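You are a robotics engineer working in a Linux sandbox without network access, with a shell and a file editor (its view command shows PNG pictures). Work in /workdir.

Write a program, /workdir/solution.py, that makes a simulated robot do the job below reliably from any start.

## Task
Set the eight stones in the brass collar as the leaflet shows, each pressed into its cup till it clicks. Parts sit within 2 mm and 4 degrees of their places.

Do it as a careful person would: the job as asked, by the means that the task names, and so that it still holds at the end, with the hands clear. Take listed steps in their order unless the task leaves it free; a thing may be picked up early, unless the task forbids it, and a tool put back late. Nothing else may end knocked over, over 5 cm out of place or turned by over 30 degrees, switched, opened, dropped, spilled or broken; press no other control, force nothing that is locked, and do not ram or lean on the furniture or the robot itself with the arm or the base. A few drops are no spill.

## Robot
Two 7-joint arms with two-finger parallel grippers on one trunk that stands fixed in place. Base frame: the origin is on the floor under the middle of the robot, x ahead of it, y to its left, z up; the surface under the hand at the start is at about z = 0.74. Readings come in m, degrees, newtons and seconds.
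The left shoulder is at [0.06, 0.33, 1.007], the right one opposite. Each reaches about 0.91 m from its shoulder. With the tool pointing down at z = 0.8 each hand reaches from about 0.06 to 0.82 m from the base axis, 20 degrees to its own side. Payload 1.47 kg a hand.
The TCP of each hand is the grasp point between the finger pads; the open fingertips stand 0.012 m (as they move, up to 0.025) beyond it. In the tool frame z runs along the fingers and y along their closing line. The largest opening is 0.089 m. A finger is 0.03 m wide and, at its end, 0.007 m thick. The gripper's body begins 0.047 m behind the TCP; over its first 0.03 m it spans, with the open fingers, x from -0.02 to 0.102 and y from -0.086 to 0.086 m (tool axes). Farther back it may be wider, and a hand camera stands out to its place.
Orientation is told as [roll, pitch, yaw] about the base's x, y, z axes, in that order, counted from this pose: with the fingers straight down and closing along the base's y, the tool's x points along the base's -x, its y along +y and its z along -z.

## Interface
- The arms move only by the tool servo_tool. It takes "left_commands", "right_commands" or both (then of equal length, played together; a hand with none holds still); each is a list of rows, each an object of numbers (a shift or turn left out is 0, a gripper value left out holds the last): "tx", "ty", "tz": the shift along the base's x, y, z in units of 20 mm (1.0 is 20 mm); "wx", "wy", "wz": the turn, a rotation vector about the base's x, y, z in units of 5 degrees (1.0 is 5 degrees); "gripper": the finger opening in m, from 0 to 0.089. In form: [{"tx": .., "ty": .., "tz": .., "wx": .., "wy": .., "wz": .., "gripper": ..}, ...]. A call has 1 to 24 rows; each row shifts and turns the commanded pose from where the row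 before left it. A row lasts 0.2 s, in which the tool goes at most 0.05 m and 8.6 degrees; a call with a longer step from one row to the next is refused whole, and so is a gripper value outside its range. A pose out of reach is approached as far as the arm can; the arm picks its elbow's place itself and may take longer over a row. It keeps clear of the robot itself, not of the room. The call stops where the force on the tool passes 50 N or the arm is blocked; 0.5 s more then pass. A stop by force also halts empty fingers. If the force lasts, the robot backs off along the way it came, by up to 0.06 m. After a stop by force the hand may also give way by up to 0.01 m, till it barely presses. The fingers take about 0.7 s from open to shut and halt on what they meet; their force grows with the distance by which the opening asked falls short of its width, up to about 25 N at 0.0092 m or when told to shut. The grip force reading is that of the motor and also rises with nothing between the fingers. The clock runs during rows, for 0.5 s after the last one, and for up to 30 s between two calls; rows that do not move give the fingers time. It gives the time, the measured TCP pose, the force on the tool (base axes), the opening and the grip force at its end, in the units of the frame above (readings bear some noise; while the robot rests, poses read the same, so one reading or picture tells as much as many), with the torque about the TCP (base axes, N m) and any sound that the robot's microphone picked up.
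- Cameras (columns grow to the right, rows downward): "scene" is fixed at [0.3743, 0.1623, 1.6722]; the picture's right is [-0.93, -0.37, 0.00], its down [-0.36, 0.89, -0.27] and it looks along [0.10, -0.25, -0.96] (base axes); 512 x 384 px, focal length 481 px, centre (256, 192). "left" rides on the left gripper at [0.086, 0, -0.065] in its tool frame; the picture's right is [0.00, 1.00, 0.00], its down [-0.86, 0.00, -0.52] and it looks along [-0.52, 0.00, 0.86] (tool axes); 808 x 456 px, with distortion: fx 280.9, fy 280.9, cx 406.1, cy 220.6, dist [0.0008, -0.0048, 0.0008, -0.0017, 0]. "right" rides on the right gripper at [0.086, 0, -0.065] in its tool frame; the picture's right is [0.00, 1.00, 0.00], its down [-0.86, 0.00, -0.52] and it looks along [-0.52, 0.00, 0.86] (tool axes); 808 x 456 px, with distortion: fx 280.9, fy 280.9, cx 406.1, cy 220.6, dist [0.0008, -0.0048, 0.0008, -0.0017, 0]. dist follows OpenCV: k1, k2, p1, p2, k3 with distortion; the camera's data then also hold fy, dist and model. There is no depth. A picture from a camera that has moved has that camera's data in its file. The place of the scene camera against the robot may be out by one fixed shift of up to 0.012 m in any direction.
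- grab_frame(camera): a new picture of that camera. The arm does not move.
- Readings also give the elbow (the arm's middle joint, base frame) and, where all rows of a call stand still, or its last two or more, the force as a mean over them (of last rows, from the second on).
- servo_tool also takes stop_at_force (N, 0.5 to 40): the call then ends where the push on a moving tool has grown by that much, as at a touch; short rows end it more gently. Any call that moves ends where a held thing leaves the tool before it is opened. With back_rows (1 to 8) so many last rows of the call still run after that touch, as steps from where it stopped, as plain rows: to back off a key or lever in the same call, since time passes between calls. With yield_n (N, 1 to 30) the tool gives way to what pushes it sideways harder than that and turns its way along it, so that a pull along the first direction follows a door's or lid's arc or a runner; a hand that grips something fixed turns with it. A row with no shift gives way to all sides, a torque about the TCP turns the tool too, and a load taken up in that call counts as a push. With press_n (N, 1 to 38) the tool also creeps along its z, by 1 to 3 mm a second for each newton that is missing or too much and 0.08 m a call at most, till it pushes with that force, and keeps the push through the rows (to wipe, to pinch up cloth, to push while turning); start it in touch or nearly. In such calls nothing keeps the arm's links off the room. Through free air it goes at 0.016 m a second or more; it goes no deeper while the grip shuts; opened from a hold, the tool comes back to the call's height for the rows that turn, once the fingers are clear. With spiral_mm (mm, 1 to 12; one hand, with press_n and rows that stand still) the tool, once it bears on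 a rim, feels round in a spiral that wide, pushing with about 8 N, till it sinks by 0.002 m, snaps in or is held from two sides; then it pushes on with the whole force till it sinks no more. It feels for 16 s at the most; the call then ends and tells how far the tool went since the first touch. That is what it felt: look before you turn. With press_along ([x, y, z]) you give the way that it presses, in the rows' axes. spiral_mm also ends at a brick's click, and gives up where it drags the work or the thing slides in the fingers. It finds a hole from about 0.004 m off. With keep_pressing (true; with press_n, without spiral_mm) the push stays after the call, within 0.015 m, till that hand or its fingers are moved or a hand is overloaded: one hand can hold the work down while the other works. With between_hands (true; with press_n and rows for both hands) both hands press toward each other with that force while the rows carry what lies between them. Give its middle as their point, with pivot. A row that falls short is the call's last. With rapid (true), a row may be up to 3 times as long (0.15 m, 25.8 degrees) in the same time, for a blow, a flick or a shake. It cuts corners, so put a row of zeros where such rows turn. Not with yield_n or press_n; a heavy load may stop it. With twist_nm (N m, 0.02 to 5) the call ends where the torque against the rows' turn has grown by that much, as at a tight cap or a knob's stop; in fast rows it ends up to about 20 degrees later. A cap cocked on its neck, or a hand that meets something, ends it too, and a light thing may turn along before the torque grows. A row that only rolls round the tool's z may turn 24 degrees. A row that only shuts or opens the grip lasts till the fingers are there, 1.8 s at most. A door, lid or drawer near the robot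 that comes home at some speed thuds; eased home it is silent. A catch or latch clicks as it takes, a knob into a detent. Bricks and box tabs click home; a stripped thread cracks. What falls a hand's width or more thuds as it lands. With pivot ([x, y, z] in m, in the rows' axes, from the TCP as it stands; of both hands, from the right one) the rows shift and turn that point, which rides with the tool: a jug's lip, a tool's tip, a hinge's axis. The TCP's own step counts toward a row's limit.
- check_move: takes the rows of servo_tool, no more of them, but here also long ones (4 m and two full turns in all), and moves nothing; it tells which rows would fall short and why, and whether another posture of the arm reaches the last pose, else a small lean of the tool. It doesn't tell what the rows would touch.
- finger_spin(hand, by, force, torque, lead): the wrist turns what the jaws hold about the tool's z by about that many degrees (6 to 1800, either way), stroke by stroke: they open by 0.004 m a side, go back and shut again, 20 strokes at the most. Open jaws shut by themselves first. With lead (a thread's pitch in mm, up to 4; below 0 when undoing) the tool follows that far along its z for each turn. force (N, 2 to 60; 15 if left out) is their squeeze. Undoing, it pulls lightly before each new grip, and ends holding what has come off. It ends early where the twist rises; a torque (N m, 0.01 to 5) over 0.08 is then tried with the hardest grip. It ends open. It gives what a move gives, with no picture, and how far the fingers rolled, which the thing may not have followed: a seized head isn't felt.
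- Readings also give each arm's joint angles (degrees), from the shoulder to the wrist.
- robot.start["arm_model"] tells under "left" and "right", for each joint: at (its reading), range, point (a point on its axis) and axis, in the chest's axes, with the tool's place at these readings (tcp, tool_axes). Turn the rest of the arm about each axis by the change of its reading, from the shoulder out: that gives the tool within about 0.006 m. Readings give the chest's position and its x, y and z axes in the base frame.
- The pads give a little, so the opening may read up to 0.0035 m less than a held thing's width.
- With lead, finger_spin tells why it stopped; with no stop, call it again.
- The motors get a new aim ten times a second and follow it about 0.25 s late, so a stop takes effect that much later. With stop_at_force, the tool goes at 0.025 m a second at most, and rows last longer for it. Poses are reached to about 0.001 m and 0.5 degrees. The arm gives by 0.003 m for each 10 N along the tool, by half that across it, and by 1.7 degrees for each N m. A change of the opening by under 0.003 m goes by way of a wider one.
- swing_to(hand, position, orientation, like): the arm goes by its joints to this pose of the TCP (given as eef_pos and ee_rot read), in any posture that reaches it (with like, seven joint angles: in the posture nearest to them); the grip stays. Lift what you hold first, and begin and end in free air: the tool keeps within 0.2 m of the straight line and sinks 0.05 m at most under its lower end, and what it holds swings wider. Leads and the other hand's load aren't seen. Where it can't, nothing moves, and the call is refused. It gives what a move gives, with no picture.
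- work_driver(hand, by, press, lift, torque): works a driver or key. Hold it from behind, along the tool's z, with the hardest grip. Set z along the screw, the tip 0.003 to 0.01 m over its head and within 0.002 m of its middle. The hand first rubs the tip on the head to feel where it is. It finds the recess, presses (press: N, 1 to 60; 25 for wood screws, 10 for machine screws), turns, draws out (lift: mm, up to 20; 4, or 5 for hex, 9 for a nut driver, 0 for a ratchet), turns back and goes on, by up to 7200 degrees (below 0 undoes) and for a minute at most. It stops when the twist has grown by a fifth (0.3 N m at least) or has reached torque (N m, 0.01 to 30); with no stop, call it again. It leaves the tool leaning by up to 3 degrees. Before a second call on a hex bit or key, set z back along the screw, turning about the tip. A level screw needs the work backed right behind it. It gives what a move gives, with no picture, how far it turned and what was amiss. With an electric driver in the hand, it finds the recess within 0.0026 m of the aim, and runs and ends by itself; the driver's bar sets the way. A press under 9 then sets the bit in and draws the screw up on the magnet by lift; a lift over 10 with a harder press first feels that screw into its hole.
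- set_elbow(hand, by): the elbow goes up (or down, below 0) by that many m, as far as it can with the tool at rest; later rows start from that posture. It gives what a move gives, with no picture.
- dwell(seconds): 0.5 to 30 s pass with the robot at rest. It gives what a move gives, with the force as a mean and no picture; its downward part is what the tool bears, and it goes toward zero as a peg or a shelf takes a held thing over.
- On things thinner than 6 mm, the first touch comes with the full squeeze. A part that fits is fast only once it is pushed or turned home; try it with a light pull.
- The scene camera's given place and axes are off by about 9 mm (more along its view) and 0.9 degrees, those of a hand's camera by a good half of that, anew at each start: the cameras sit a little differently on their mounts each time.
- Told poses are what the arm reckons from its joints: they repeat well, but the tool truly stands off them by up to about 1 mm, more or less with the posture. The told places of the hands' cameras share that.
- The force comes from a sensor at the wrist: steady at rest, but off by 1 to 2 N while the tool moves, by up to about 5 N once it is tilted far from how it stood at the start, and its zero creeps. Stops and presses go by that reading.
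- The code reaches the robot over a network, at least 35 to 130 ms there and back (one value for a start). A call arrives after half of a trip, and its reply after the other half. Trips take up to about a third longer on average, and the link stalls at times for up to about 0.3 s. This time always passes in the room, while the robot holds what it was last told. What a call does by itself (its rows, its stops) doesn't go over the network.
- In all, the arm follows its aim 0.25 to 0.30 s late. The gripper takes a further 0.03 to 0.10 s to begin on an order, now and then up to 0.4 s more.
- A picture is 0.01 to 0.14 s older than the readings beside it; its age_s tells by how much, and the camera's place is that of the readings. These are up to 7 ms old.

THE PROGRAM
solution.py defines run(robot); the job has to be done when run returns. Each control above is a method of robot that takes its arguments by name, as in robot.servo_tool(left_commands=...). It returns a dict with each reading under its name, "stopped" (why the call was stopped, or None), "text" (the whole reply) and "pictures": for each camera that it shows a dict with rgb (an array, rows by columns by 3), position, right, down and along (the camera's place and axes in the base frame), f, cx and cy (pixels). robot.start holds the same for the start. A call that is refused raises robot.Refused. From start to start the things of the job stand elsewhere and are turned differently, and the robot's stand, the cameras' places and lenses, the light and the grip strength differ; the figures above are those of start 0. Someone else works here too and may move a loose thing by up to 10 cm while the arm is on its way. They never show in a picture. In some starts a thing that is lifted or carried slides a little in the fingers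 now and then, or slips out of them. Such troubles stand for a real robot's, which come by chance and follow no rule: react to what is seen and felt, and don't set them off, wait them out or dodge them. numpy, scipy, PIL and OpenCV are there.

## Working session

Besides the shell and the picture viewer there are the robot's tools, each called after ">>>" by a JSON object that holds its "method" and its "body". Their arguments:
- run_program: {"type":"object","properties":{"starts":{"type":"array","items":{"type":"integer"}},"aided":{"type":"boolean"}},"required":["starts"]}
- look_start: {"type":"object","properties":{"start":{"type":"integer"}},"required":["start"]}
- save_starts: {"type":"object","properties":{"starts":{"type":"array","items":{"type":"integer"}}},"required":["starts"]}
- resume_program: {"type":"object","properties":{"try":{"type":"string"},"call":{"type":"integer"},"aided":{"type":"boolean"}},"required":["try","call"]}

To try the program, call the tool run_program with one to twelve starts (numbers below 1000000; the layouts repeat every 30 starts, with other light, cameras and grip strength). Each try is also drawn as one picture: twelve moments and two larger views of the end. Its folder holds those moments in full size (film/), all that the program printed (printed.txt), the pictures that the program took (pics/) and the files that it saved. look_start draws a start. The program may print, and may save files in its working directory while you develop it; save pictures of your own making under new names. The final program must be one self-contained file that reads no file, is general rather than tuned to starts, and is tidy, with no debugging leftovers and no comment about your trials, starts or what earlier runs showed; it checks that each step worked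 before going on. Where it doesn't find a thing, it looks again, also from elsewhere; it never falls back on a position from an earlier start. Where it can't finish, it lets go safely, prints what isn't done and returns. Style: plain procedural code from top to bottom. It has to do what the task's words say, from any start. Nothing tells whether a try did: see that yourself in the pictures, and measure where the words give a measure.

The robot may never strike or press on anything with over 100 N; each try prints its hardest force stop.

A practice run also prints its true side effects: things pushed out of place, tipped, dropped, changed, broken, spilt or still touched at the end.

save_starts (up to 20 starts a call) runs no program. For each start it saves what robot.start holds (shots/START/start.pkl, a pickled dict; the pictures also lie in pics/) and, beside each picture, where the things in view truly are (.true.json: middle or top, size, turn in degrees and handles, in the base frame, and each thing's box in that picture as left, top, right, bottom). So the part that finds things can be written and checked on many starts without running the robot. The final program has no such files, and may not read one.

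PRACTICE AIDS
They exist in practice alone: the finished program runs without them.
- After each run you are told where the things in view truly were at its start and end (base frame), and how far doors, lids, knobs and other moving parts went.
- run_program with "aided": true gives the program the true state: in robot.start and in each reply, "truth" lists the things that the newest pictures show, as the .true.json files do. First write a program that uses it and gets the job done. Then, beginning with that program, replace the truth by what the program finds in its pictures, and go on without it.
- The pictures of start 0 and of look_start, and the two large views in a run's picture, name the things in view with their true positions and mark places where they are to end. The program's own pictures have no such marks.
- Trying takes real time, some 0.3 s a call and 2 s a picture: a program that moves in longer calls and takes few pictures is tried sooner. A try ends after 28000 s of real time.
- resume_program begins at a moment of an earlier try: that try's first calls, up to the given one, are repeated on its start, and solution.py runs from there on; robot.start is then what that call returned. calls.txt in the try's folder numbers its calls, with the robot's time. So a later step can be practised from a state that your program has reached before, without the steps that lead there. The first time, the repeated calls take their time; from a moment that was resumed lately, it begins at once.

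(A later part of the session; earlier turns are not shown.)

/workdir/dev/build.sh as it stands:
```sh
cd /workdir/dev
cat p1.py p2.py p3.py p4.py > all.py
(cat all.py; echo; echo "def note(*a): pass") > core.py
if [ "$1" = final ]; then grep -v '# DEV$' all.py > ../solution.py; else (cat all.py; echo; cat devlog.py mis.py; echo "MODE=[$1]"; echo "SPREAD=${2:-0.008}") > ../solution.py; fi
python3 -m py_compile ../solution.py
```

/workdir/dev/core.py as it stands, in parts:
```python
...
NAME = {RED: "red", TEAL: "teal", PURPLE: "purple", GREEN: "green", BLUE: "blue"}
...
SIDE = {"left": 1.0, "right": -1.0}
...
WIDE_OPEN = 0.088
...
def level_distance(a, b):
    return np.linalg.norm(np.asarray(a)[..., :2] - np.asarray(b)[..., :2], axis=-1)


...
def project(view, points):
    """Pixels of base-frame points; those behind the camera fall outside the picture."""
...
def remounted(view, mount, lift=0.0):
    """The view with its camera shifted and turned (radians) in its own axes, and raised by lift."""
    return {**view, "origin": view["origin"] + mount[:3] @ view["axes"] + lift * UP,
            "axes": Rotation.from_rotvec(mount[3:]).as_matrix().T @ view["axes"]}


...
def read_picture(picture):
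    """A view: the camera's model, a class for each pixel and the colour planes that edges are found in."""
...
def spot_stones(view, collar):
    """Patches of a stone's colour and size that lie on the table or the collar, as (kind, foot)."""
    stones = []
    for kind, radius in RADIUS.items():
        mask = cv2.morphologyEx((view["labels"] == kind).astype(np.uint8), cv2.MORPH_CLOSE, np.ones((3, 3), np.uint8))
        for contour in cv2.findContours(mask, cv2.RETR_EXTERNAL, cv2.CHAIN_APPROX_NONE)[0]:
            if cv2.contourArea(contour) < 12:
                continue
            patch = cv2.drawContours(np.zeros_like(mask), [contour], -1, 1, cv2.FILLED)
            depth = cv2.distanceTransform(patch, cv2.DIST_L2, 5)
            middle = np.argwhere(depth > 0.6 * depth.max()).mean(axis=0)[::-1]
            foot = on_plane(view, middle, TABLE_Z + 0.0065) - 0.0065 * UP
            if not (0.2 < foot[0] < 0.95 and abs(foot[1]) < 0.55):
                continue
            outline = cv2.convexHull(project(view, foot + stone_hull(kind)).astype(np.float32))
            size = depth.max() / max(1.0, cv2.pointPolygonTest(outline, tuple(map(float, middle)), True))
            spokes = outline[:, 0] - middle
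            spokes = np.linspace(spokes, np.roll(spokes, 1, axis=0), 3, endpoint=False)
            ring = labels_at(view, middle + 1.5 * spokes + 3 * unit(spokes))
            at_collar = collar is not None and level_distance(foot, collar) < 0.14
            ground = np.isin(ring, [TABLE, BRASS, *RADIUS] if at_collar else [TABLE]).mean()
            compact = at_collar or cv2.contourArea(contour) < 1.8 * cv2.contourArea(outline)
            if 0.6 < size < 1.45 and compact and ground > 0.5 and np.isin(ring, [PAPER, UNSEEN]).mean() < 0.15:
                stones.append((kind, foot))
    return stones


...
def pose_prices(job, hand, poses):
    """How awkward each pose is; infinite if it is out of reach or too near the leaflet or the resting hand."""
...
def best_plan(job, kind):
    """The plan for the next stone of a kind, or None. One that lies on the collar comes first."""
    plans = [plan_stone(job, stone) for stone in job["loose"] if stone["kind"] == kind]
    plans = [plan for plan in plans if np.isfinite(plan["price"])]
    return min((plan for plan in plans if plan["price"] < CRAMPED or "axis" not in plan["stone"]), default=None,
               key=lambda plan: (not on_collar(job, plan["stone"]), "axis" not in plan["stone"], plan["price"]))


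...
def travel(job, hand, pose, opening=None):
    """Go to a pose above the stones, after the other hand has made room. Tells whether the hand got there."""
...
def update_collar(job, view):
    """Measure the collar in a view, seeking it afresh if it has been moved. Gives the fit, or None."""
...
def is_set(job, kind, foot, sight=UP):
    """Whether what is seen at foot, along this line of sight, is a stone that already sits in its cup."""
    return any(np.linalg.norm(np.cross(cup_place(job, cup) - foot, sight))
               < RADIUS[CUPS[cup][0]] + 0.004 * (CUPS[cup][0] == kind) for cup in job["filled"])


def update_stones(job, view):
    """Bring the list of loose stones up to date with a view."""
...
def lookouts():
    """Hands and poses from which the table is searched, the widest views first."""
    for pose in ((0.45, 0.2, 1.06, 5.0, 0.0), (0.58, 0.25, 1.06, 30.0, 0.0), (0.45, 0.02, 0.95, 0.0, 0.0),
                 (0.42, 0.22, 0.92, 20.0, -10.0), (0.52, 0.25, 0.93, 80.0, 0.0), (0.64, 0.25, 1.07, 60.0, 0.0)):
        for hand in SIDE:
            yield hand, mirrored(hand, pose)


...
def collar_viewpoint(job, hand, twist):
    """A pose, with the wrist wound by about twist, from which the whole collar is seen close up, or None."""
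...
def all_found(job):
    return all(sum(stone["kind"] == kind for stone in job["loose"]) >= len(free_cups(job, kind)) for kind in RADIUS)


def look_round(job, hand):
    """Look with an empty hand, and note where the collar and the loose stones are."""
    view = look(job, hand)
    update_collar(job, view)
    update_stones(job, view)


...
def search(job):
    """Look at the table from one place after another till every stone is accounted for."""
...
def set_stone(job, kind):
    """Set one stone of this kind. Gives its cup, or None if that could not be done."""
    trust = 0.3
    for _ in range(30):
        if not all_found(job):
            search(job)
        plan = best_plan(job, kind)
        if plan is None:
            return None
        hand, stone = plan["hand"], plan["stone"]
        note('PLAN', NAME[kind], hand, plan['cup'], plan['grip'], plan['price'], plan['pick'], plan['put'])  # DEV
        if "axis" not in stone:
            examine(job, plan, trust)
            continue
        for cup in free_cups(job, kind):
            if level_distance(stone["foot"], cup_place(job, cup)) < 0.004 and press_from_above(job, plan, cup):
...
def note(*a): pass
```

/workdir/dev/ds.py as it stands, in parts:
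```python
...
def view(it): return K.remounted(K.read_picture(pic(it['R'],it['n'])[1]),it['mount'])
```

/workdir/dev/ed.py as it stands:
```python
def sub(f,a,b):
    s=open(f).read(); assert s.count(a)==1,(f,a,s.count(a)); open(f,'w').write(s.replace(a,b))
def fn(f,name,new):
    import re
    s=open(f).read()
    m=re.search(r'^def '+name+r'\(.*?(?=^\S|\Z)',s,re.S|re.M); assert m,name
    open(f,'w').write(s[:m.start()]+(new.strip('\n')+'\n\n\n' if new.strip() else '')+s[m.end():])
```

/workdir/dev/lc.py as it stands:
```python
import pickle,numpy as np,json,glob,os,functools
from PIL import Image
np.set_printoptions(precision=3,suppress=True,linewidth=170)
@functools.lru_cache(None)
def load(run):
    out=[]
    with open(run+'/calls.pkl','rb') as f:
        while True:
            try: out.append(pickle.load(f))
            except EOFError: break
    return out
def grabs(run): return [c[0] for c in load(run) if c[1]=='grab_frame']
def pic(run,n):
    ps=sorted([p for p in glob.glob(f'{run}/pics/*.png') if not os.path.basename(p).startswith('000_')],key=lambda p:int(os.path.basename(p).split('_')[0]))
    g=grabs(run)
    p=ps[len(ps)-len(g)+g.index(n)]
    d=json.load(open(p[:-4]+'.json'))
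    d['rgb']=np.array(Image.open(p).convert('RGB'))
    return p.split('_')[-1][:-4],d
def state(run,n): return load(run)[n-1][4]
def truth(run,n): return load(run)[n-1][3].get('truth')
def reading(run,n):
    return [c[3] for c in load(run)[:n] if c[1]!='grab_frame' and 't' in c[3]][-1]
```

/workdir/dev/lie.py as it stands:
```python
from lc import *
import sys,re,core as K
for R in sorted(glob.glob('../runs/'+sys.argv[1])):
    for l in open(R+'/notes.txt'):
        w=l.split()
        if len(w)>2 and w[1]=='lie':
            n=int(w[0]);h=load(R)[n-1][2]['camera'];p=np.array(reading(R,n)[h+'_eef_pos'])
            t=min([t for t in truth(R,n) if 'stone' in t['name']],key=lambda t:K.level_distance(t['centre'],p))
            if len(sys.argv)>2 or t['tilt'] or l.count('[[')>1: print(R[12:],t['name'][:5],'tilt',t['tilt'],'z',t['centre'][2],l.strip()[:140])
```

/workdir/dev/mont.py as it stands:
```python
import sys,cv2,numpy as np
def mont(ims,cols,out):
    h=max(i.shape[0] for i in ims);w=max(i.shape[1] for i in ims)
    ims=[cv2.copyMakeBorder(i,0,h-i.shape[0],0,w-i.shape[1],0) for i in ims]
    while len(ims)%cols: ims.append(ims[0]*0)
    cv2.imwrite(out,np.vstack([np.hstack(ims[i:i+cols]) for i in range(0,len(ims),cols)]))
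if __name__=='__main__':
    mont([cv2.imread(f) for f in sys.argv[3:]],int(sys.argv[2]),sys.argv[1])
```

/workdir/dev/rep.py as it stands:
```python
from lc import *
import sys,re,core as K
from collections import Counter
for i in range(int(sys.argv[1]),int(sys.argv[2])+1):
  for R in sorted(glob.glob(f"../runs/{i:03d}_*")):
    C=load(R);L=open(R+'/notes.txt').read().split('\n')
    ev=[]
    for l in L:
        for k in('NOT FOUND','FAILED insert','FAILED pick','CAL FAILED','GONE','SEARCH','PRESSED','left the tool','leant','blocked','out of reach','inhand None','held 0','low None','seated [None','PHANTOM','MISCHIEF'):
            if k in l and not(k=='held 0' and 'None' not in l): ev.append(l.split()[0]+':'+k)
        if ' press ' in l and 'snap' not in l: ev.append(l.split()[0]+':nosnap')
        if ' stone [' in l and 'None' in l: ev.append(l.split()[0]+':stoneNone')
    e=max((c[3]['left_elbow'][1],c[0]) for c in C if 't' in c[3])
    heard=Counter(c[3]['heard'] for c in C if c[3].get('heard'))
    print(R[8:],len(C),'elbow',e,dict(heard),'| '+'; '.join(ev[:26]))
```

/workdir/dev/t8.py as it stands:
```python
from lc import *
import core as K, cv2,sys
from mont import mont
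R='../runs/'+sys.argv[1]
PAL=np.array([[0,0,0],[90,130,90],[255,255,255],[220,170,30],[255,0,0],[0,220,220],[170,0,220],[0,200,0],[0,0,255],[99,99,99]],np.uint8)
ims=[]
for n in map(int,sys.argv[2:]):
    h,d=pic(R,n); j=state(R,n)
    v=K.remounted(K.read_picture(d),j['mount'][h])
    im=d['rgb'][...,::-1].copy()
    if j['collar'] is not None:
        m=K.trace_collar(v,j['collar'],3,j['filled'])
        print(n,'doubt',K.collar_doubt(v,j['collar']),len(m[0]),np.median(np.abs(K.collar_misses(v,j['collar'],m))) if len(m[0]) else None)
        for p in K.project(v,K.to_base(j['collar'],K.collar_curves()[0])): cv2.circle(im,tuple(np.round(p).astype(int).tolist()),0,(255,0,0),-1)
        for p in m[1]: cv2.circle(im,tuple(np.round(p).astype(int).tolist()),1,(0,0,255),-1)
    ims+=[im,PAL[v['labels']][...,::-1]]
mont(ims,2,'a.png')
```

```bash
cd /workdir/dev && python3 rep.py 12 12; cat > rng.sh <<'E'
awk -v a=$2 -v b=$3 '$1>=a && $1<=b' ../runs/$1/notes.txt | grep -v -E " elbow | inhand | collar \[" | cut -c1-${4:-170}; echo
E
sh rng.sh 012_start12 90 130; python3 lie.py '012_*'; sh rng.sh 012_start16 118 480 150
```

```text
012_start12 123 elbow (0.466, 1) {} | 44:MISCHIEF; 74:MISCHIEF; 102:MISCHIEF; 120:MISCHIEF
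012_start16 792 elbow (0.4119, 542) {'snap': 8} | 44:MISCHIEF; 73:MISCHIEF; 101:MISCHIEF; 120:MISCHIEF; 134:PRESSED; 471:nosnap; 472:nosnap; 473:nosnap; 484:nosnap; 485:nosnap; 486:nosnap; 497:nosnap; 498:nosnap; 499:nosnap; 506:FAILED insert; 610:SEARCH; 643:SEARCH; 781:NOT FOUND
012_start20 626 elbow (0.3401, 487) {'snap': 8} | 47:MISCHIEF; 77:MISCHIEF; 107:MISCHIEF; 128:MISCHIEF; 138:PRESSED; 221:NOT FOUND; 306:left the tool; 306:FAILED insert; 415:nosnap; 416:nosnap; 426:nosnap; 427:nosnap; 437:nosnap
012_start24 541 elbow (0.4211, 2) {'snap': 8} | 42:GONE; 58:MISCHIEF; 91:MISCHIEF; 120:MISCHIEF; 141:MISCHIEF; 145:SEARCH; 147:NOT FOUND; 150:SEARCH
102 lie [[[0. 0. 1.0] 0.526 -0.43 0.312]] 0.978
102 MISCHIEF red 0
106 low [0.494 0.211 0.] 0.661 1.0
111 held 0.026 [-0.004 -0.463 30.1] [-0.308 -0.504 0.] 0.567 1.0
120 MISCHIEF over

start16 red c tilt 83 z 0.756 130 lie [[[0. 0. 1.0] 1.1 4.9 0.827] [[-1.0 0. 0.] 0.715 2.0 0.715]] 0.864
start16 red c tilt 90 z 0.753 166 lie [[[0. 0. 1.0] 1.1 7.5 2.6] [[-0.914 0.407 0.] 0.601 0.015 0.604]] 0.969
start16 red c tilt 0 z 0.748 196 lie [[[0. 0. 1.0] 0.568 -0.395 0.647] [[-0. -0. -1.0] 0.62 -4.4 1.5]] 0.983
start16 teal  tilt 4 z 0.753 236 lie [[[0. 0. 1.0] 0.621 5.7 0.333]] 0.914
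start16 teal  tilt 0 z 0.747 303 lie [[[0. 0. 1.0] 1.0 -0.076 0.719] [[-0. -0. -1.0] 1.0 -3.7 1.8]] 0.972
start16 purpl tilt 0 z 0.747 343 lie [[[0. 0. 1.0] 0.926 -0.287 0.683] [[-0.809 0.588 0.] 1.0 -2.5 1.5]] 0.978
start16 green tilt 90 z 0.747 451 lie [[[0. 0. 1.0] 0.728 -0.76 0.58]] 0.953
start16 green tilt 90 z 0.747 520 lie [[[0. 0. 1.0] 0.779 -0.605 1.1] [[0.809 -0.588 0.] 0.515 0.247 0.565]] 0.944
start16 green tilt 90 z 0.747 553 lie [[[0. 0. 1.0] 1.1 -0.847 1.2] [[-0.5 -0.866 0.] 0.845 -0.448 0.934]] 0.906
start16 green tilt 89 z 0.747 581 lie [[[0. 0. 1.0] 1.1 0.544 1.2] [[0.809 0.588 0.] 0.851 -0.055 0.862]] 0.908
start16 green tilt 90 z 0.747 623 lie [[[0. 0. 1.0] 0.986 -0.787 1.1] [[-0.809 -0.588 0.] 1.0 -0.337 1.1]] 0.939
start16 green tilt 180 z 0.746 657 lie [[[0. 0. 1.0] 1.0 1.6 1.3] [[0.5 -0.866 0.] 0.848 0.183 0.885]] 0.994
start16 green tilt 90 z 0.747 686 lie [[[0. 0. 1.0] 1.1 -0.4 1.1] [[-0.309 -0.951 0.] 1.0 -0.269 1.1]] 0.919
start16 green tilt 0 z 0.746 714 lie [[[0. 0. 1.0] 0.964 0.233 1.0] [[0.669 -0.743 0.] 0.915 -0.96 1.1]] 0.956
start16 blue  tilt 0 z 0.747 748 lie [[[0. 0. 1.0] 0.781 -0.812 0.643] [[-1.0 0. 0.] 0.738 -2.6 1.3]] 0.953
start20 red c tilt 180 z 0.75 134 lie [[[0. 0. 1.0] 0.418 5.9 0.174]] 0.942
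start20 red c tilt 180 z 0.748 170 lie [[[0. 0. 1.0] 0.561 3.1 1.2] [[-0. -0. -1.0] 0.494 -0.911 0.677]] 1.0
start20 red c tilt 90 z 0.753 199 lie [[[0. 0. 1.0] 1.1 6.7 2.4] [[-0.669 -0.743 0.] 0.634 -0.503 0.735]] 0.942
start20 teal  tilt 17 z 0.754 263 lie [[[0. 0. 1.0] 0.893 6.4 0.758] [[-0. -0. -1.0] 0.886 3.1 0.886]] 0.928
start24 red c tilt 0 z 0.754 163 lie [[[0. 0. 1.0] 0.79 6.4 0.648] [[-0. -0. -1.0] 0.791 2.4 0.791]] 0.914
start24 red c tilt 0 z 0.748 195 lie [[[0. 0. 1.0] 0.584 -0.608 0.705] [[-0. -0. -1.0] 0.585 -4.7 1.5]] 0.95
start24 teal  tilt 29 z 0.754 230 lie [[[0. 0. 1.0] 0.935 5.7 0.664] [[0.809 0.588 0.] 0.786 0.186 0.786]] 0.933
120 MISCHIEF over
120 PLAN red right None [0. 0. 0.007 2.0] 4.1 [0.463 -0.025 0.772 -34.9 0.] [0.44 -0.1 0.772 -37.8 0.]
130 lie [[[0. 0. 1.0] 1.1 4.9 0.827] [[-1.0 0. 0.] 0.715 2.0 0.715]] 0.864
130 PLAN red right None [0. 0. 0.005 1.0] 3.4 [0.461 -0.022 0.772 -1.5 0.] [0.38 -0.06 0.77 -28.8 0.]
133    ! servo_tool [stopped in row 10 (right hand): the force on the tool changed by as much as was asked; the commanded pose now lies on the row's l
134 PRESSED FROM ABOVE 
138 low [0.544 0.74 0.] 0.577 0.967
146 held 0.026 [0.531 0.345 30.5] [-0.356 0.833 0.] 0.463 0.975
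149    ! servo_tool [stopped in row 10 (right hand): the force on the tool changed by as much as was asked; the commanded pose now lies on the row's l
156 PLAN red right 0 [0. 0. 0.005 0.] 0.008 [0.381 -0.06 0.77 -31.9 0.] [0.465 -0.022 0.772 -31.8 0.]
166 lie [[[0. 0. 1.0] 1.1 7.5 2.6] [[-0.914 0.407 0.] 0.601 0.015 0.604]] 0.969
166 PLAN red right None [0. -0.01 0.009 0.] 2.2 [0.369 -0.054 0.774 -25.5 0.] [0.388 -0.075 0.766 -61.8 -62.0]
170 low [-0.037 0.524 0.] 0.451 0.992
176 held 0.026 [-10.0 0.545 33.6] [-0.074 -0.013 0.] 0.427 0.967
179    ! servo_tool [stopped in row 10 (right hand): the force on the tool changed by as much as was asked; the commanded pose now lies on the row's l
186 PLAN red right 0 [0. 0. 0.005 0.] 0.008 [0.384 -0.066 0.77 -29.9 0.] [0.465 -0.021 0.772 -31.7 0.]
196 lie [[[0. 0. 1.0] 0.568 -0.395 0.647] [[-0. -0. -1.0] 0.62 -4.4 1.5]] 0.983
196 PLAN red right 0 [0. 0. 0.005 0.] 0.008 [0.384 -0.066 0.77 -29.9 0.] [0.465 -0.021 0.772 -31.7 0.]
200 low [0.646 0.654 0.] 0.699 1.0
208 held 0.026 [0.263 0.564 30.0] [-0.379 0.771 0.] 0.475 0.975
220 press 0.003 snap [-0.299 0.297 0.295] [-2.3 -2.2 6.8]
226 seated [[0 0.544 0.553 0.933]]
226 PLAN teal right None [0. 0. 0.007 2.0] 4.2 [0.51 -0.069 0.772 -41.9 0.] [0.56 -0.12 0.772 -46.2 0.]
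236 lie [[[0. 0. 1.0] 0.621 5.7 0.333]] 0.914
236 PLAN teal right None [0. 0. 0.003 0.] 2.2 [0.498 -0.069 0.774 -38.2 0.] [0.44 -0.1 0.768 -37.8 0.]
240 low [-0.148 0.519 0.] 0.568 0.908
244 held 0.022 [-0.289 0.325 27.8] [-0.067 -0.104 0.] 0.639 0.917
247    ! servo_tool [stopped in row 10 (right hand): the force on the tool changed by as much as was asked; the commanded pose now lies on the row's l
254 PLAN teal right 1 [0. 0. 0.005 0.] 0.156 [0.439 -0.1 0.77 -40.7 0.] [0.479 -0.049 0.772 -53.2 0.]
264 lie [[[0. 0. 1.0] 0.506 -0.166 0.539]] 0.961
264 PLAN teal right 1 [0. 0. 0.005 0.] 0.156 [0.439 -0.099 0.77 -40.7 0.] [0.479 -0.049 0.772 -53.2 0.]
268 low [0.233 0.693 0.] 0.571 0.958
273 held 0.022 [0.133 0.556 30.6] [-0.2 0.735 0.] 0.371 0.958
284 press 0.003 snap [0.296 0.702 0.113] [-2.0 -0.8 6.3]
290 seated [[1 0.534 0.724 0.925]]
290 PLAN teal left 2 [0. 0. 0.005 0.] 0.545 [0.542 0.313 0.77 70.0 0.] [0.462 0.011 0.772 87.6 0.]
303 lie [[[0. 0. 1.0] 1.0 -0.076 0.719] [[-0. -0. -1.0] 1.0 -3.7 1.8]] 0.972
303 PLAN teal left 2 [0. 0. 0.005 0.] 0.245 [0.546 0.32 0.77 70.8 0.] [0.462 0.011 0.772 87.6 0.]
307 low [0.178 -0.375 0.] 0.407 0.992
313 held 0.022 [0.511 -1.1 30.5] [0.022 -1.4 0.] 0.383 0.992
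326 press 0.003 snap [0.473 0.04 -0.006] [-2.5 1.7 5.6]
332 seated [[2 0.348 0.789 0.95]]
332 PLAN purple left 4 [0. 0. 0.005 0.] 0.208 [0.526 0.2 0.77 56.5 0.] [0.471 0.04 0.772 72.8 0.]
343 lie [[[0. 0. 1.0] 0.926 -0.287 0.683] [[-0.809 0.588 0.] 1.0 -2.5 1.5]] 0.978
343 PLAN purple left 4 [0. 0. 0.005 0.] 0.208 [0.527 0.202 0.77 56.7 0.] [0.471 0.04 0.772 72.8 0.]
347 low [-0.067 0.087 0.] 0.361 1.0
352 held 0.018 [0.897 -1.3 30.4] [0.126 -1.1 0.] 0.548 1.0
363 press 0.003 snap [0.005 -0.224 0.211] [-2.8 2.0 7.2]
369 seated [[4 0.572 0.707 0.908]]
369 PLAN purple right 3 [0. 0. 0.005 0.] 1.3 [0.616 -0.328 0.77 -77.8 0.] [0.501 -0.068 0.772 -41.3 0.]
379 lie [[[0. 0. 1.0] 0.319 -0.965 0.212]] 0.954
379 PLAN purple right 3 [0. 0. 0.005 0.] 1.0 [0.618 -0.328 0.77 -77.8 0.] [0.501 -0.068 0.772 -41.3 0.]
383 low [0.871 0.229 0.] 0.255 0.925
387 held 0.018 [0.422 1.1 30.5] [0.038 0.976 0.] 0.369 0.967
399 press 0.003 snap [0.107 0.354 0.375] [-2.5 -1.9 7.2]
405 seated [[3 0.432 0.566 0.925]]
405 PLAN green right 5 [0. 0.007 0.005 0.5] 0.61 [0.367 0.013 0.77 -23.0 0.] [0.528 -0.083 0.772 -40.5 0.]
416 lie [[[0. 0. 1.0] 0.407 -0.246 0.156]] 0.872
416 PLAN green right 5 [0. 0.007 0.005 0.5] 0.61 [0.366 0.012 0.77 -23.0 0.] [0.528 -0.083 0.772 -40.5 0.]
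420 low [0.065 0.613 0.] 0.736 0.9
424 held 0.014 [6.9 0.6 30.7] [-0.101 0.797 0.] 0.619 0.85
434 press 0.003 snap [0.2 0.004 0.272] [-2.3 -1.6 6.7]
440 seated [[5 0.687 0.566 0.775]]
440 PLAN green right 6 [0. -0.007 0.005 0.5] 1.0 [0.399 -0.008 0.77 -29.2 0.] [0.484 0.066 0.772 -98.4 0.]
451 lie [[[0. 0. 1.0] 0.728 -0.76 0.58]] 0.953
451 PLAN green right 6 [0. -0.007 0.005 0.5] 1.0 [0.4 -0.007 0.77 -32.3 0.] [0.484 0.066 0.772 -98.4 0.]
455 low [-0.205 0.072 0.] 0.766 0.742
459 held 0.014 [-6.3 0.538 30.4] [0.728 0.184 0.] 0.615 0.675
471 press 0.003  [0.631 -0.308 1.1] [-1.2 -3.8 6.5]
472 press 0.006  [0.731 -0.608 0.18] [-2.9 -4.6 11.1]
473 press 0.009  [1.0 -0.208 0.08] [-4.7 -6.2 16.0]
```

```bash
cd /workdir/dev && grep " cal " ../runs/012_*/notes.txt | cut -c9-200; sh rng.sh 012_start16 1 43 200; cat > t20.py <<'E'
from lc import *
import core as K,sys
R='../runs/012_start12'
n=120;h,d=pic(R,n);j=dict(state(R,n));j['failed']={'left':[],'right':[]};j['busy']=h
v=K.remounted(K.read_picture(d),j['mount'][h]);K.update_collar(j,v);K.update_stones(j,v)
for s in j['loose']: print(K.NAME[s['kind']],s['foot'],s['range'],s.get('axis'))
print([(t['name'][:5],t['centre'],t.get('tilt')) for t in truth(R,n)])
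for s in range(30):
    st=pickle.load(open(f'../shots/{s}/start.pkl','rb'));print(s,st['left_elbow'][1],end='; ')
for c in load(R)[:8]: print(c[0],c[1],c[3].get('left_elbow'))
E
python3 t20.py; rm -f a.png; python3 t8.py 012_start12 120
```

```text
012_start12/notes.txt:21 cal left 3 [626.4 -5.1 145.5] [-1.7 -2.9 -1.2 0.414 9.7 7.6] 902 0.242 [0.091 0.143 0.207]
012_start12/notes.txt:34 cal right 3 [627.2 -5.4 145.6] [1.4 -0.019 6.8 7.6 2.7 1.4] 906 0.243 [0.14 0.213 0.118]
012_start16/notes.txt:20 cal left 3 [548.4 3.7 195.8] [-1.4 2.2 1.8 1.1 0.287 -0.348] 934 0.244 [0.155 0.16 0.194]
012_start16/notes.txt:34 cal right 3 [547.2 2.6 196.0] [1.5 -1.6 8.7 -2.2 -10.4 -7.4] 903 0.244 [0.069 0.109 0.059]
012_start20/notes.txt:21 cal left 3 [531.6 77.5 160.4] [-2.5 3.1 8.6 -7.3 -5.0 -3.1] 872 0.244 [0.025 0.176 0.21]
012_start20/notes.txt:35 cal right 3 [531.6 77.4 160.3] [7.1 -0.449 -6.7 -1.8 0.912 -3.7] 949 0.233 [0.134 0.118 0.021]
012_start24/notes.txt:21 cal left 3 [377.7 -4.2 96.1] [-3.2 -4.4 -1.5 -5.3 9.2 4.7] 817 0.248 [0.158 0.187 0.146]
012_start24/notes.txt:35 cal right 3 [377.4 -4.3 96.2] [0.293 1.4 -5.9 1.2 5.6 2.8] 829 0.244 [0.028 0.103 0.106]
8 leaflet [0.658 -0.044 -1.3] 0.908
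20 cal left 3 [548.4 3.7 195.8] [-1.4 2.2 1.8 1.1 0.287 -0.348] 934 0.244 [0.155 0.16 0.194]
34 cal right 3 [547.2 2.6 196.0] [1.5 -1.6 8.7 -2.2 -10.4 -7.4] 903 0.244 [0.069 0.109 0.059]
34 leaflet [0.658 -0.051 -1.3] 0.922
34 loose [[red [576.9 -224.5]] [teal [545.2 317.5]] [teal [422.5 -268.5]] [purple [616.8 -330.0]] [purple [524.7 201.4]] [green [435.0 -145.1]] [green [361.5 13.8]] [blue [335.5 99.0]]]

teal [ 0.549 -0.019  0.74 ] 0.21737489635983656 None
purple [0.626 0.193 0.74 ] 0.2437548386592517 None
green [0.531 0.058 0.74 ] 0.1833259113720569 None
purple [ 0.41 -0.3   0.74] 0.2695151036871565 None
blue [0.518 0.194 0.74 ] 0.2035864772745603 None
red [0.944 0.436 0.74 ] 0.9340018432491946 None
teal [0.543 0.337 0.74 ] 0.3519091931259873 None
green [0.479 0.222 0.74 ] 0.40200626712240634 None
[('brass', [0.599, 0.015, 0.743], 0), ('red c', [0.561, 0.041, 0.755], 90), ('teal ', [0.543, 0.336, 0.747], 0), ('teal ', [0.546, -0.013, 0.753], 0), ('purpl', [0.41, -0.299, 0.747], 0), ('purpl', [0.626, 0.194, 0.747], 0), ('green', [0.48, 0.221, 0.746], 0), ('green', [0.53, 0.06, 0.748], 0), ('blue ', [0.518, 0.195, 0.747], 0), ('leafl', [0.882, 0.028, 0.873], 0)]
0 0.3591; 1 0.3909; 2 0.4791; 3 0.3581; 4 0.4201; 5 0.328; 6 0.466; 7 0.3651; 8 0.402; 9 0.4462; 10 0.456; 11 0.3739; 12 0.472; 13 0.4001; 14 0.454; 15 0.49; 16 0.3549; 17 0.3469; 18 0.418; 19 0.336; 20 0.271; 21 0.4538; 22 0.4721; 23 0.3601; 24 0.4071; 25 0.432; 26 0.2371; 27 0.4831; 28 0.2131; 29 0.4741; 1 servo_tool [0.1579, 0.466, 1.2531]
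2 servo_tool [0.1081, 0.4531, 1.2738]
3 dwell [0.1081, 0.4531, 1.2738]
4 grab_frame None
5 servo_tool [0.1081, 0.4531, 1.2738]
6 servo_tool [0.1081, 0.4531, 1.2738]
7 dwell [0.1081, 0.4531, 1.2738]
8 grab_frame None
120 doubt 0.0 302 0.49999999999999345
```

View /workdir/dev/a.png

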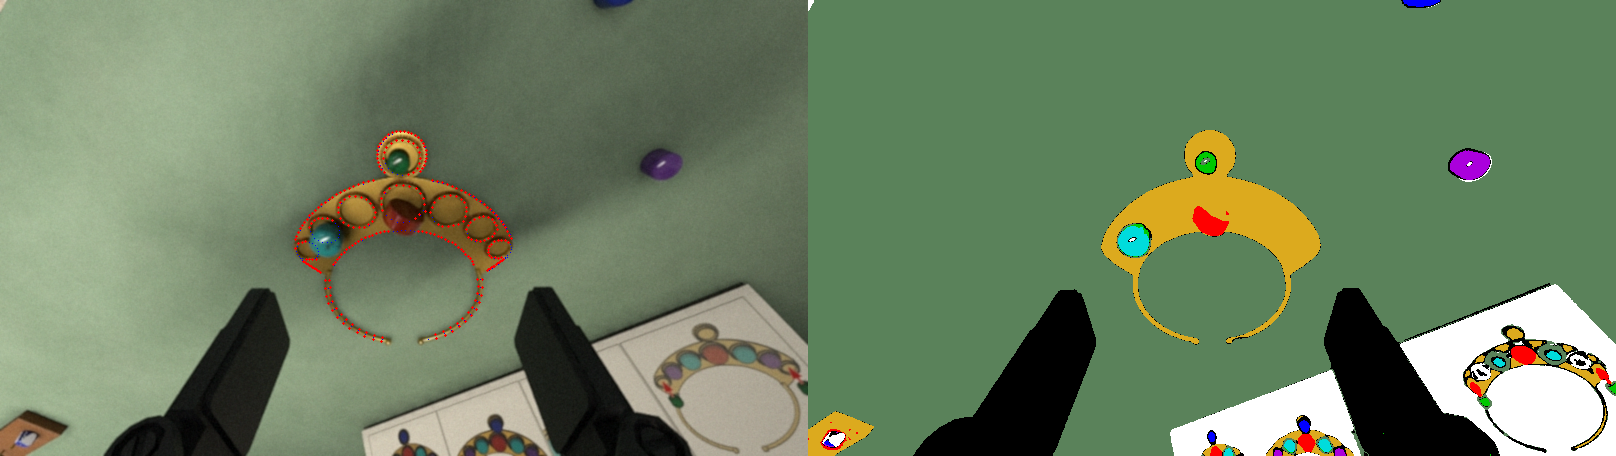

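```bash
cd /workdir/dev && python3 - <<'E'
from ed import *
fn('p4.py','search','''
def next_plan(job, kind):
    """The plan for the next stone of a kind, or None. Searches the table while a stone is unaccounted for."""
    close_ups = [(hand, collar_viewpoint(job, hand, twist)) for hand in SIDE for twist in (50, 165)]
    places = list(lookouts())
    for hand, pose in places[:2] + close_ups + places[2:]:
        plan = best_plan(job, kind) if all_found(job) else None
        if plan is not None:
            return plan
        if pose is not None and np.isfinite(pose_prices(job, hand, pose[None])[0]) and travel(job, hand, pose, WIDE_OPEN):
            note('SEARCH', hand, pose)  # DEV
            look_round(job, hand)
    return best_plan(job, kind)
''')
sub('p4.py','''        if not all_found(job):
            search(job)
        plan = best_plan(job, kind)
''','''        plan = next_plan(job, kind)
''')
sub('p2.py','''if not (0.2 < foot[0] < 0.95 and abs(foot[1]) < 0.55):''','''if not (0.2 < foot[0] < 0.92 and abs(foot[1]) < 0.55 and np.linalg.norm(foot - view["origin"]) < 0.7):''')
sub('p2.py','''            compact = at_collar or cv2.contourArea(contour) < 1.8 * cv2.contourArea(outline)
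            if 0.6 < size < 1.45 and compact and''','''            shapely = at_collar or (size > 0.6 and cv2.contourArea(contour) < 1.8 * cv2.contourArea(outline))
            if 0.45 < size < 1.45 and shapely and''')
E
sh build.sh; cat > ph.py <<'E'
from lc import *
import core as K,sys,re
from multiprocessing import Pool
def one(a):
    R,n=a
    h,d=pic(R,n); j=dict(state(R,n));T=truth(R,n);rd=reading(R,n)
    if j['collar'] is None or j['leaflet'] is None or not T or rd[h+'_finger_force']>8: return []
    v=K.remounted(K.read_picture(d),j['mount'][h]);j['loose']=[]
    K.update_stones(j,v);out=[('n',)]
    for s in j['loose']:
        if not any(t['name'].startswith(K.NAME[s['kind']]) and K.level_distance(t['centre'],s['foot'])<.01+.04*s['range'] for t in T):
            t=min(T,key=lambda t:K.level_distance(t['centre'],s['foot']))
            out.append(('PH',R[8:],n,K.NAME[s['kind']],s['foot'][:2].round(3).tolist(),round(s['range'],2),t['name'][:6],round(float(K.level_distance(t['centre'],s['foot'])),3)))
    for t in T:
        if 'stone' not in t['name']: continue
        k=[k for k in K.NAME if t['name'].startswith(K.NAME[k])][0];c=np.array(t['centre'])
        p=K.project(v,c);r,dn=(p-v['centre'])/v['focal'];rg=np.linalg.norm(c-v['origin'])
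        if K.is_set(j,k,c) or not(50<p[0]<758 and 40<p[1]<230) or rg>.55: continue
        ok=any(s['kind']==k and K.level_distance(c,s['foot'])<.01+.04*s['range'] for s in j['loose'])
        lab=v['labels'][int(p[1])-3:int(p[1])+4,int(p[0])-3:int(p[0])+4]
        out.append(('ok',) if ok else ('MISS',R[8:],n,t['name'][:6],t['tilt'],p.round().tolist(),round(rg,2),np.bincount(lab.ravel(),minlength=9).tolist()))
    return out
if __name__=='__main__':
    jobs=[(R,n) for R in sorted(sum([glob.glob('../runs/'+a) for a in sys.argv[1:]],[])) for n in grabs(R)]
    with Pool(2) as p: r=sum(p.map(one,jobs,20),[])
    from collections import Counter
    print(Counter(x[0] for x in r))
    for k in('PH','MISS'):
        for x in [x for x in r if x[0]==k][:30]: print(*x)
E
time python3 ph.py '011_*' '012_*'
```

```text
Counter({'n': 666, 'ok': 466, 'MISS': 5, 'PH': 4})
PH 012_start20 174 teal [0.468, 0.08] 0.2 brass  0.033
PH 012_start20 196 green [0.455, 0.043] 0.21 teal t 0.006
PH 012_start20 203 teal [0.45, 0.066] 0.2 teal t 0.018
PH 012_start24 147 red [0.851, 0.434] 0.67 leafle 0.382
MISS 011_start9 109 green  0 [739.0, 73.0] 0.13 [0, 0, 0, 0, 0, 0, 0, 49, 0]
MISS 012_start16 34 blue l 0 [80.0, 223.0] 0.27 [0, 0, 0, 0, 0, 0, 0, 0, 49]
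MISS 012_start16 254 green  90 [504.0, 59.0] 0.17 [1, 25, 0, 0, 0, 0, 0, 23, 0]
MISS 012_start24 147 green  0 [334.0, 47.0] 0.38 [27, 22, 0, 0, 0, 0, 0, 0, 0]
MISS 012_start24 360 green  0 [437.0, 90.0] 0.13 [3, 20, 20, 6, 0, 0, 0, 0, 0]
real	0m46.137s
user	1m25.503s
sys	0m2.101s
```

```bash
cd /workdir/dev && rm -f a.png b.png; python3 t8.py 012_start24 147 360 >/dev/null; mv a.png b.png; python3 t8.py 012_start20 203 >/dev/null; python3 -c "
import cv2,numpy as np
cv2.imwrite('a.png',np.vstack([cv2.imread('b.png'),cv2.imread('a.png')]))"; sh rng.sh 012_start24 141 165;  sh rng.sh 012_start20 400 445
```

```text
141 MISCHIEF over
145 SEARCH left [0.45 0.2 1.1 5.0 0.]
147 collar NOT FOUND
150 SEARCH right [0.45 -0.2 1.1 -5.0 0.]
152 PLAN red right None [0. 0. 0.007 2.0] 4.7 [0.359 0.078 0.772 -75.2 0.] [0.5 -0. 0.772 -35.1 0.]
163 lie [[[0. 0. 1.0] 0.79 6.4 0.648] [[-0. -0. -1.0] 0.791 2.4 0.791]] 0.914
163 PLAN red right None [0. 0. 0.003 0.] 2.8 [0.359 0.083 0.774 -89.9 0.] [0.5 -0. 0.768 -35.1 0.]

402 held 0.018 [2.1 0.072 30.4] [2.1 0.348 0.] 0.916 0.9
415 press 0.003  [0.362 -0.634 3.6] [-5.6 1.3 13.5]
416 press 0.006  [0.462 -0.934 2.7] [-7.7 2.5 17.0]
426 press 0.003  [1.1 -0.22 2.8] [-4.6 0.7 11.8]
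427 press 0.006  [1.7 -0.62 3.0] [-7.0 1.7 17.9]
437 press 0.003  [0.133 -0.46 1.6] [-5.2 1.0 9.6]
438 press 0.006 snap [0.233 -0.86 -0.407] [-4.1 -0.1 11.5]
444 seated [[4 0.383 0.865 0.95]]
444 PLAN purple right 3 [0. 0. 0.005 0.] 0.547 [0.502 -0.189 0.77 -54.3 0.] [0.452 0.046 0.772 -79.2 0.]
```

View /workdir/dev/a.png

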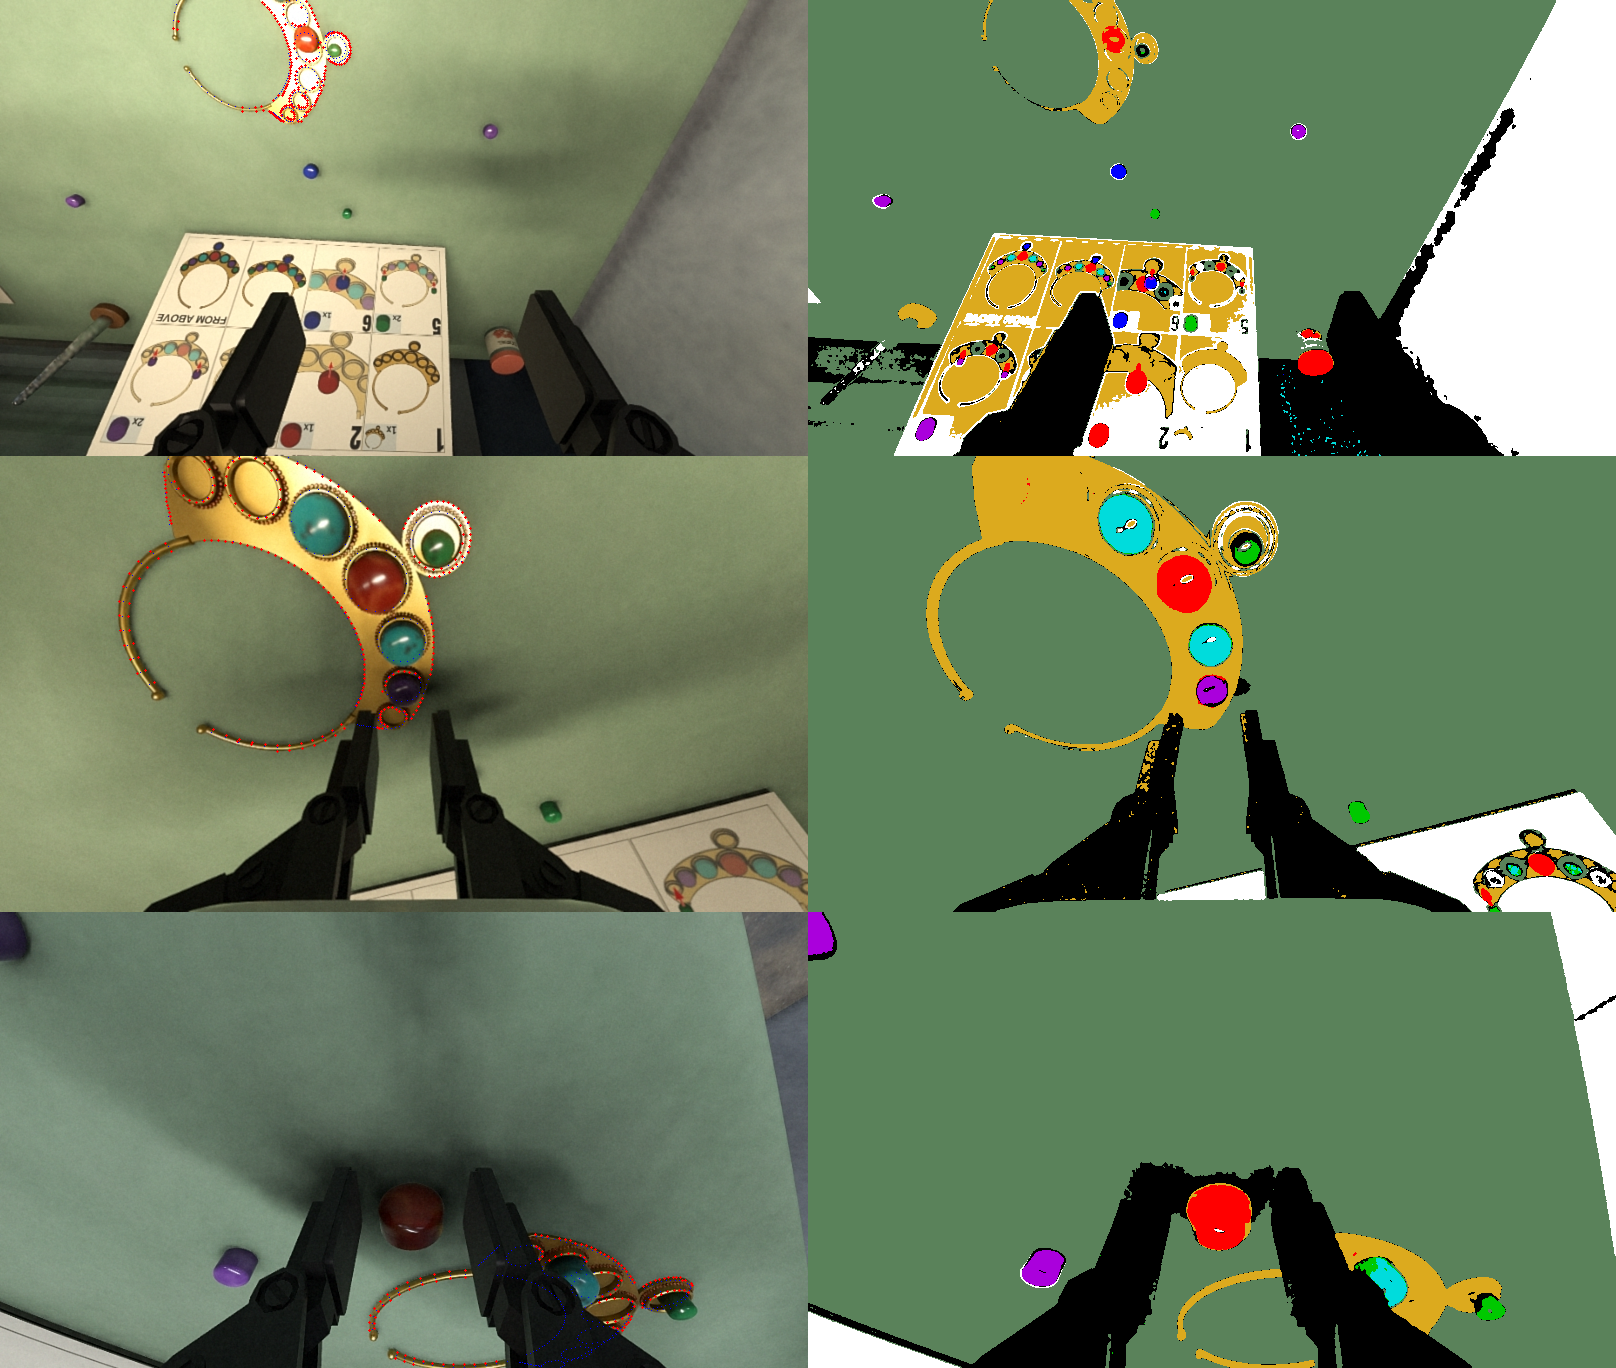

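>>> {"method": "save_starts", "body": {"starts": [900,901,902,903,904,905,906,907,908,909,910,911,912,913,914,915,916,917,918,919]}}

```text
shots/900: start.pkl, pics/000_scene.true.json, pics/000_right.true.json, pics/000_left.true.json
shots/901: start.pkl, pics/000_scene.true.json, pics/000_right.true.json, pics/000_left.true.json
shots/902: start.pkl, pics/000_scene.true.json, pics/000_right.true.json, pics/000_left.true.json
shots/903: start.pkl, pics/000_scene.true.json, pics/000_right.true.json, pics/000_left.true.json
shots/904: start.pkl, pics/000_scene.true.json, pics/000_right.true.json, pics/000_left.true.json
shots/905: start.pkl, pics/000_scene.true.json, pics/000_right.true.json, pics/000_left.true.json
shots/906: start.pkl, pics/000_scene.true.json, pics/000_right.true.json, pics/000_left.true.json
shots/907: start.pkl, pics/000_scene.true.json, pics/000_right.true.json, pics/000_left.true.json
shots/908: start.pkl, pics/000_scene.true.json, pics/000_right.true.json, pics/000_left.true.json
shots/909: start.pkl, pics/000_scene.true.json, pics/000_right.true.json, pics/000_left.true.json
shots/910: start.pkl, pics/000_scene.true.json, pics/000_right.true.json, pics/000_left.true.json
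shots/911: start.pkl, pics/000_scene.true.json, pics/000_right.true.json, pics/000_left.true.json
shots/912: start.pkl, pics/000_scene.true.json, pics/000_right.true.json, pics/000_left.true.json
shots/913: start.pkl, pics/000_scene.true.json, pics/000_right.true.json, pics/000_left.true.json
shots/914: start.pkl, pics/000_scene.true.json, pics/000_right.true.json, pics/000_left.true.json
shots/915: start.pkl, pics/000_scene.true.json, pics/000_right.true.json, pics/000_left.true.json
shots/916: start.pkl, pics/000_scene.true.json, pics/000_right.true.json, pics/000_left.true.json
shots/917: start.pkl, pics/000_scene.true.json, pics/000_right.true.json, pics/000_left.true.json
shots/918: start.pkl, pics/000_scene.true.json, pics/000_right.true.json, pics/000_left.true.json
shots/919: start.pkl, pics/000_scene.true.json, pics/000_right.true.json, pics/000_left.true.json
```

>>> {"method": "save_starts", "body": {"starts": [920,921,922,923,924,925,926,927,928,929,930,931,932,933,934,935,936,937,938,939]}}

```text
shots/920: start.pkl, pics/000_scene.true.json, pics/000_right.true.json, pics/000_left.true.json
shots/921: start.pkl, pics/000_scene.true.json, pics/000_right.true.json, pics/000_left.true.json
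shots/922: start.pkl, pics/000_scene.true.json, pics/000_right.true.json, pics/000_left.true.json
shots/923: start.pkl, pics/000_scene.true.json, pics/000_right.true.json, pics/000_left.true.json
shots/924: start.pkl, pics/000_scene.true.json, pics/000_right.true.json, pics/000_left.true.json
shots/925: start.pkl, pics/000_scene.true.json, pics/000_right.true.json, pics/000_left.true.json
shots/926: start.pkl, pics/000_scene.true.json, pics/000_right.true.json, pics/000_left.true.json
shots/927: start.pkl, pics/000_scene.true.json, pics/000_right.true.json, pics/000_left.true.json
shots/928: start.pkl, pics/000_scene.true.json, pics/000_right.true.json, pics/000_left.true.json
shots/929: start.pkl, pics/000_scene.true.json, pics/000_right.true.json, pics/000_left.true.json
shots/930: start.pkl, pics/000_scene.true.json, pics/000_right.true.json, pics/000_left.true.json
shots/931: start.pkl, pics/000_scene.true.json, pics/000_right.true.json, pics/000_left.true.json
shots/932: start.pkl, pics/000_scene.true.json, pics/000_right.true.json, pics/000_left.true.json
shots/933: start.pkl, pics/000_scene.true.json, pics/000_right.true.json, pics/000_left.true.json
shots/934: start.pkl, pics/000_scene.true.json, pics/000_right.true.json, pics/000_left.true.json
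shots/935: start.pkl, pics/000_scene.true.json, pics/000_right.true.json, pics/000_left.true.json
shots/936: start.pkl, pics/000_scene.true.json, pics/000_right.true.json, pics/000_left.true.json
shots/937: start.pkl, pics/000_scene.true.json, pics/000_right.true.json, pics/000_left.true.json
shots/938: start.pkl, pics/000_scene.true.json, pics/000_right.true.json, pics/000_left.true.json
shots/939: start.pkl, pics/000_scene.true.json, pics/000_right.true.json, pics/000_left.true.json
```

>>> {"method": "save_starts", "body": {"starts": [940,941,942,943,944,945,946,947,948,949,950,951,952,953,954,955,956,957,958,959]}}

```text
shots/940: start.pkl, pics/000_scene.true.json, pics/000_right.true.json, pics/000_left.true.json
shots/941: start.pkl, pics/000_scene.true.json, pics/000_right.true.json, pics/000_left.true.json
shots/942: start.pkl, pics/000_scene.true.json, pics/000_right.true.json, pics/000_left.true.json
shots/943: start.pkl, pics/000_scene.true.json, pics/000_right.true.json, pics/000_left.true.json
shots/944: start.pkl, pics/000_scene.true.json, pics/000_right.true.json, pics/000_left.true.json
shots/945: start.pkl, pics/000_scene.true.json, pics/000_right.true.json, pics/000_left.true.json
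shots/946: start.pkl, pics/000_scene.true.json, pics/000_right.true.json, pics/000_left.true.json
shots/947: start.pkl, pics/000_scene.true.json, pics/000_right.true.json, pics/000_left.true.json
shots/948: start.pkl, pics/000_scene.true.json, pics/000_right.true.json, pics/000_left.true.json
shots/949: start.pkl, pics/000_scene.true.json, pics/000_right.true.json, pics/000_left.true.json
shots/950: start.pkl, pics/000_scene.true.json, pics/000_right.true.json, pics/000_left.true.json
shots/951: start.pkl, pics/000_scene.true.json, pics/000_right.true.json, pics/000_left.true.json
shots/952: start.pkl, pics/000_scene.true.json, pics/000_right.true.json, pics/000_left.true.json
shots/953: start.pkl, pics/000_scene.true.json, pics/000_right.true.json, pics/000_left.true.json
shots/954: start.pkl, pics/000_scene.true.json, pics/000_right.true.json, pics/000_left.true.json
shots/955: start.pkl, pics/000_scene.true.json, pics/000_right.true.json, pics/000_left.true.json
shots/956: start.pkl, pics/000_scene.true.json, pics/000_right.true.json, pics/000_left.true.json
shots/957: start.pkl, pics/000_scene.true.json, pics/000_right.true.json, pics/000_left.true.json
shots/958: start.pkl, pics/000_scene.true.json, pics/000_right.true.json, pics/000_left.true.json
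shots/959: start.pkl, pics/000_scene.true.json, pics/000_right.true.json, pics/000_left.true.json
```

```bash
cd /workdir/dev && grep -h " leaflet " ../runs/01[012]_*/notes.txt | awk '{printf "%s ", $NF}'; echo; cat > t21.py <<'E'
from lc import *
import re,sys
A=[]
for R in sorted(sum([glob.glob('../runs/'+a) for a in sys.argv[1:]],[])):
    for l in open(R+'/notes.txt'):
        m=re.match(r'(\d+) PLAN (\w+) (\w+) (\w+)',l)
        if m: name,cup=m[2],m[4]
        m=re.match(r'(\d+) low \[(.*?)\] (\S+)',l)
        if m: low=[float(x) for x in m[2].split()]+[float(m[3])]
        m=re.match(r'(\d+) held \S+ \[(.*?)\] \[(.*?)\] (\S+)',l)
        if m and cup!='None':
            h=[float(x) for x in m[3].split()];A.append([low[0],h[0],low[0]+h[0],low[3],float(m[4])])
            if np.abs(A[-1][:3]).max()>1.05: print(R[8:],m[1],name,np.array(A[-1]))
A=np.array(A);print(len(A),A.mean(0),A.std(0))
E
python3 t21.py '01[12]_*' 010_start5
```

```text
0.869 0.917 0.867 0.889 0.867 0.88 0.86 0.855 0.876 0.856 0.839 0.857 0.809 0.911 0.888 0.843 0.873 0.866 0.908 0.922 0.844 0.907 0.897 0.918 Traceback (most recent call last):
  File "/workdir/dev/t21.py", line 11, in <module>
    if m and cup!='None':
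             ^^^
NameError: name 'cup' is not defined
```

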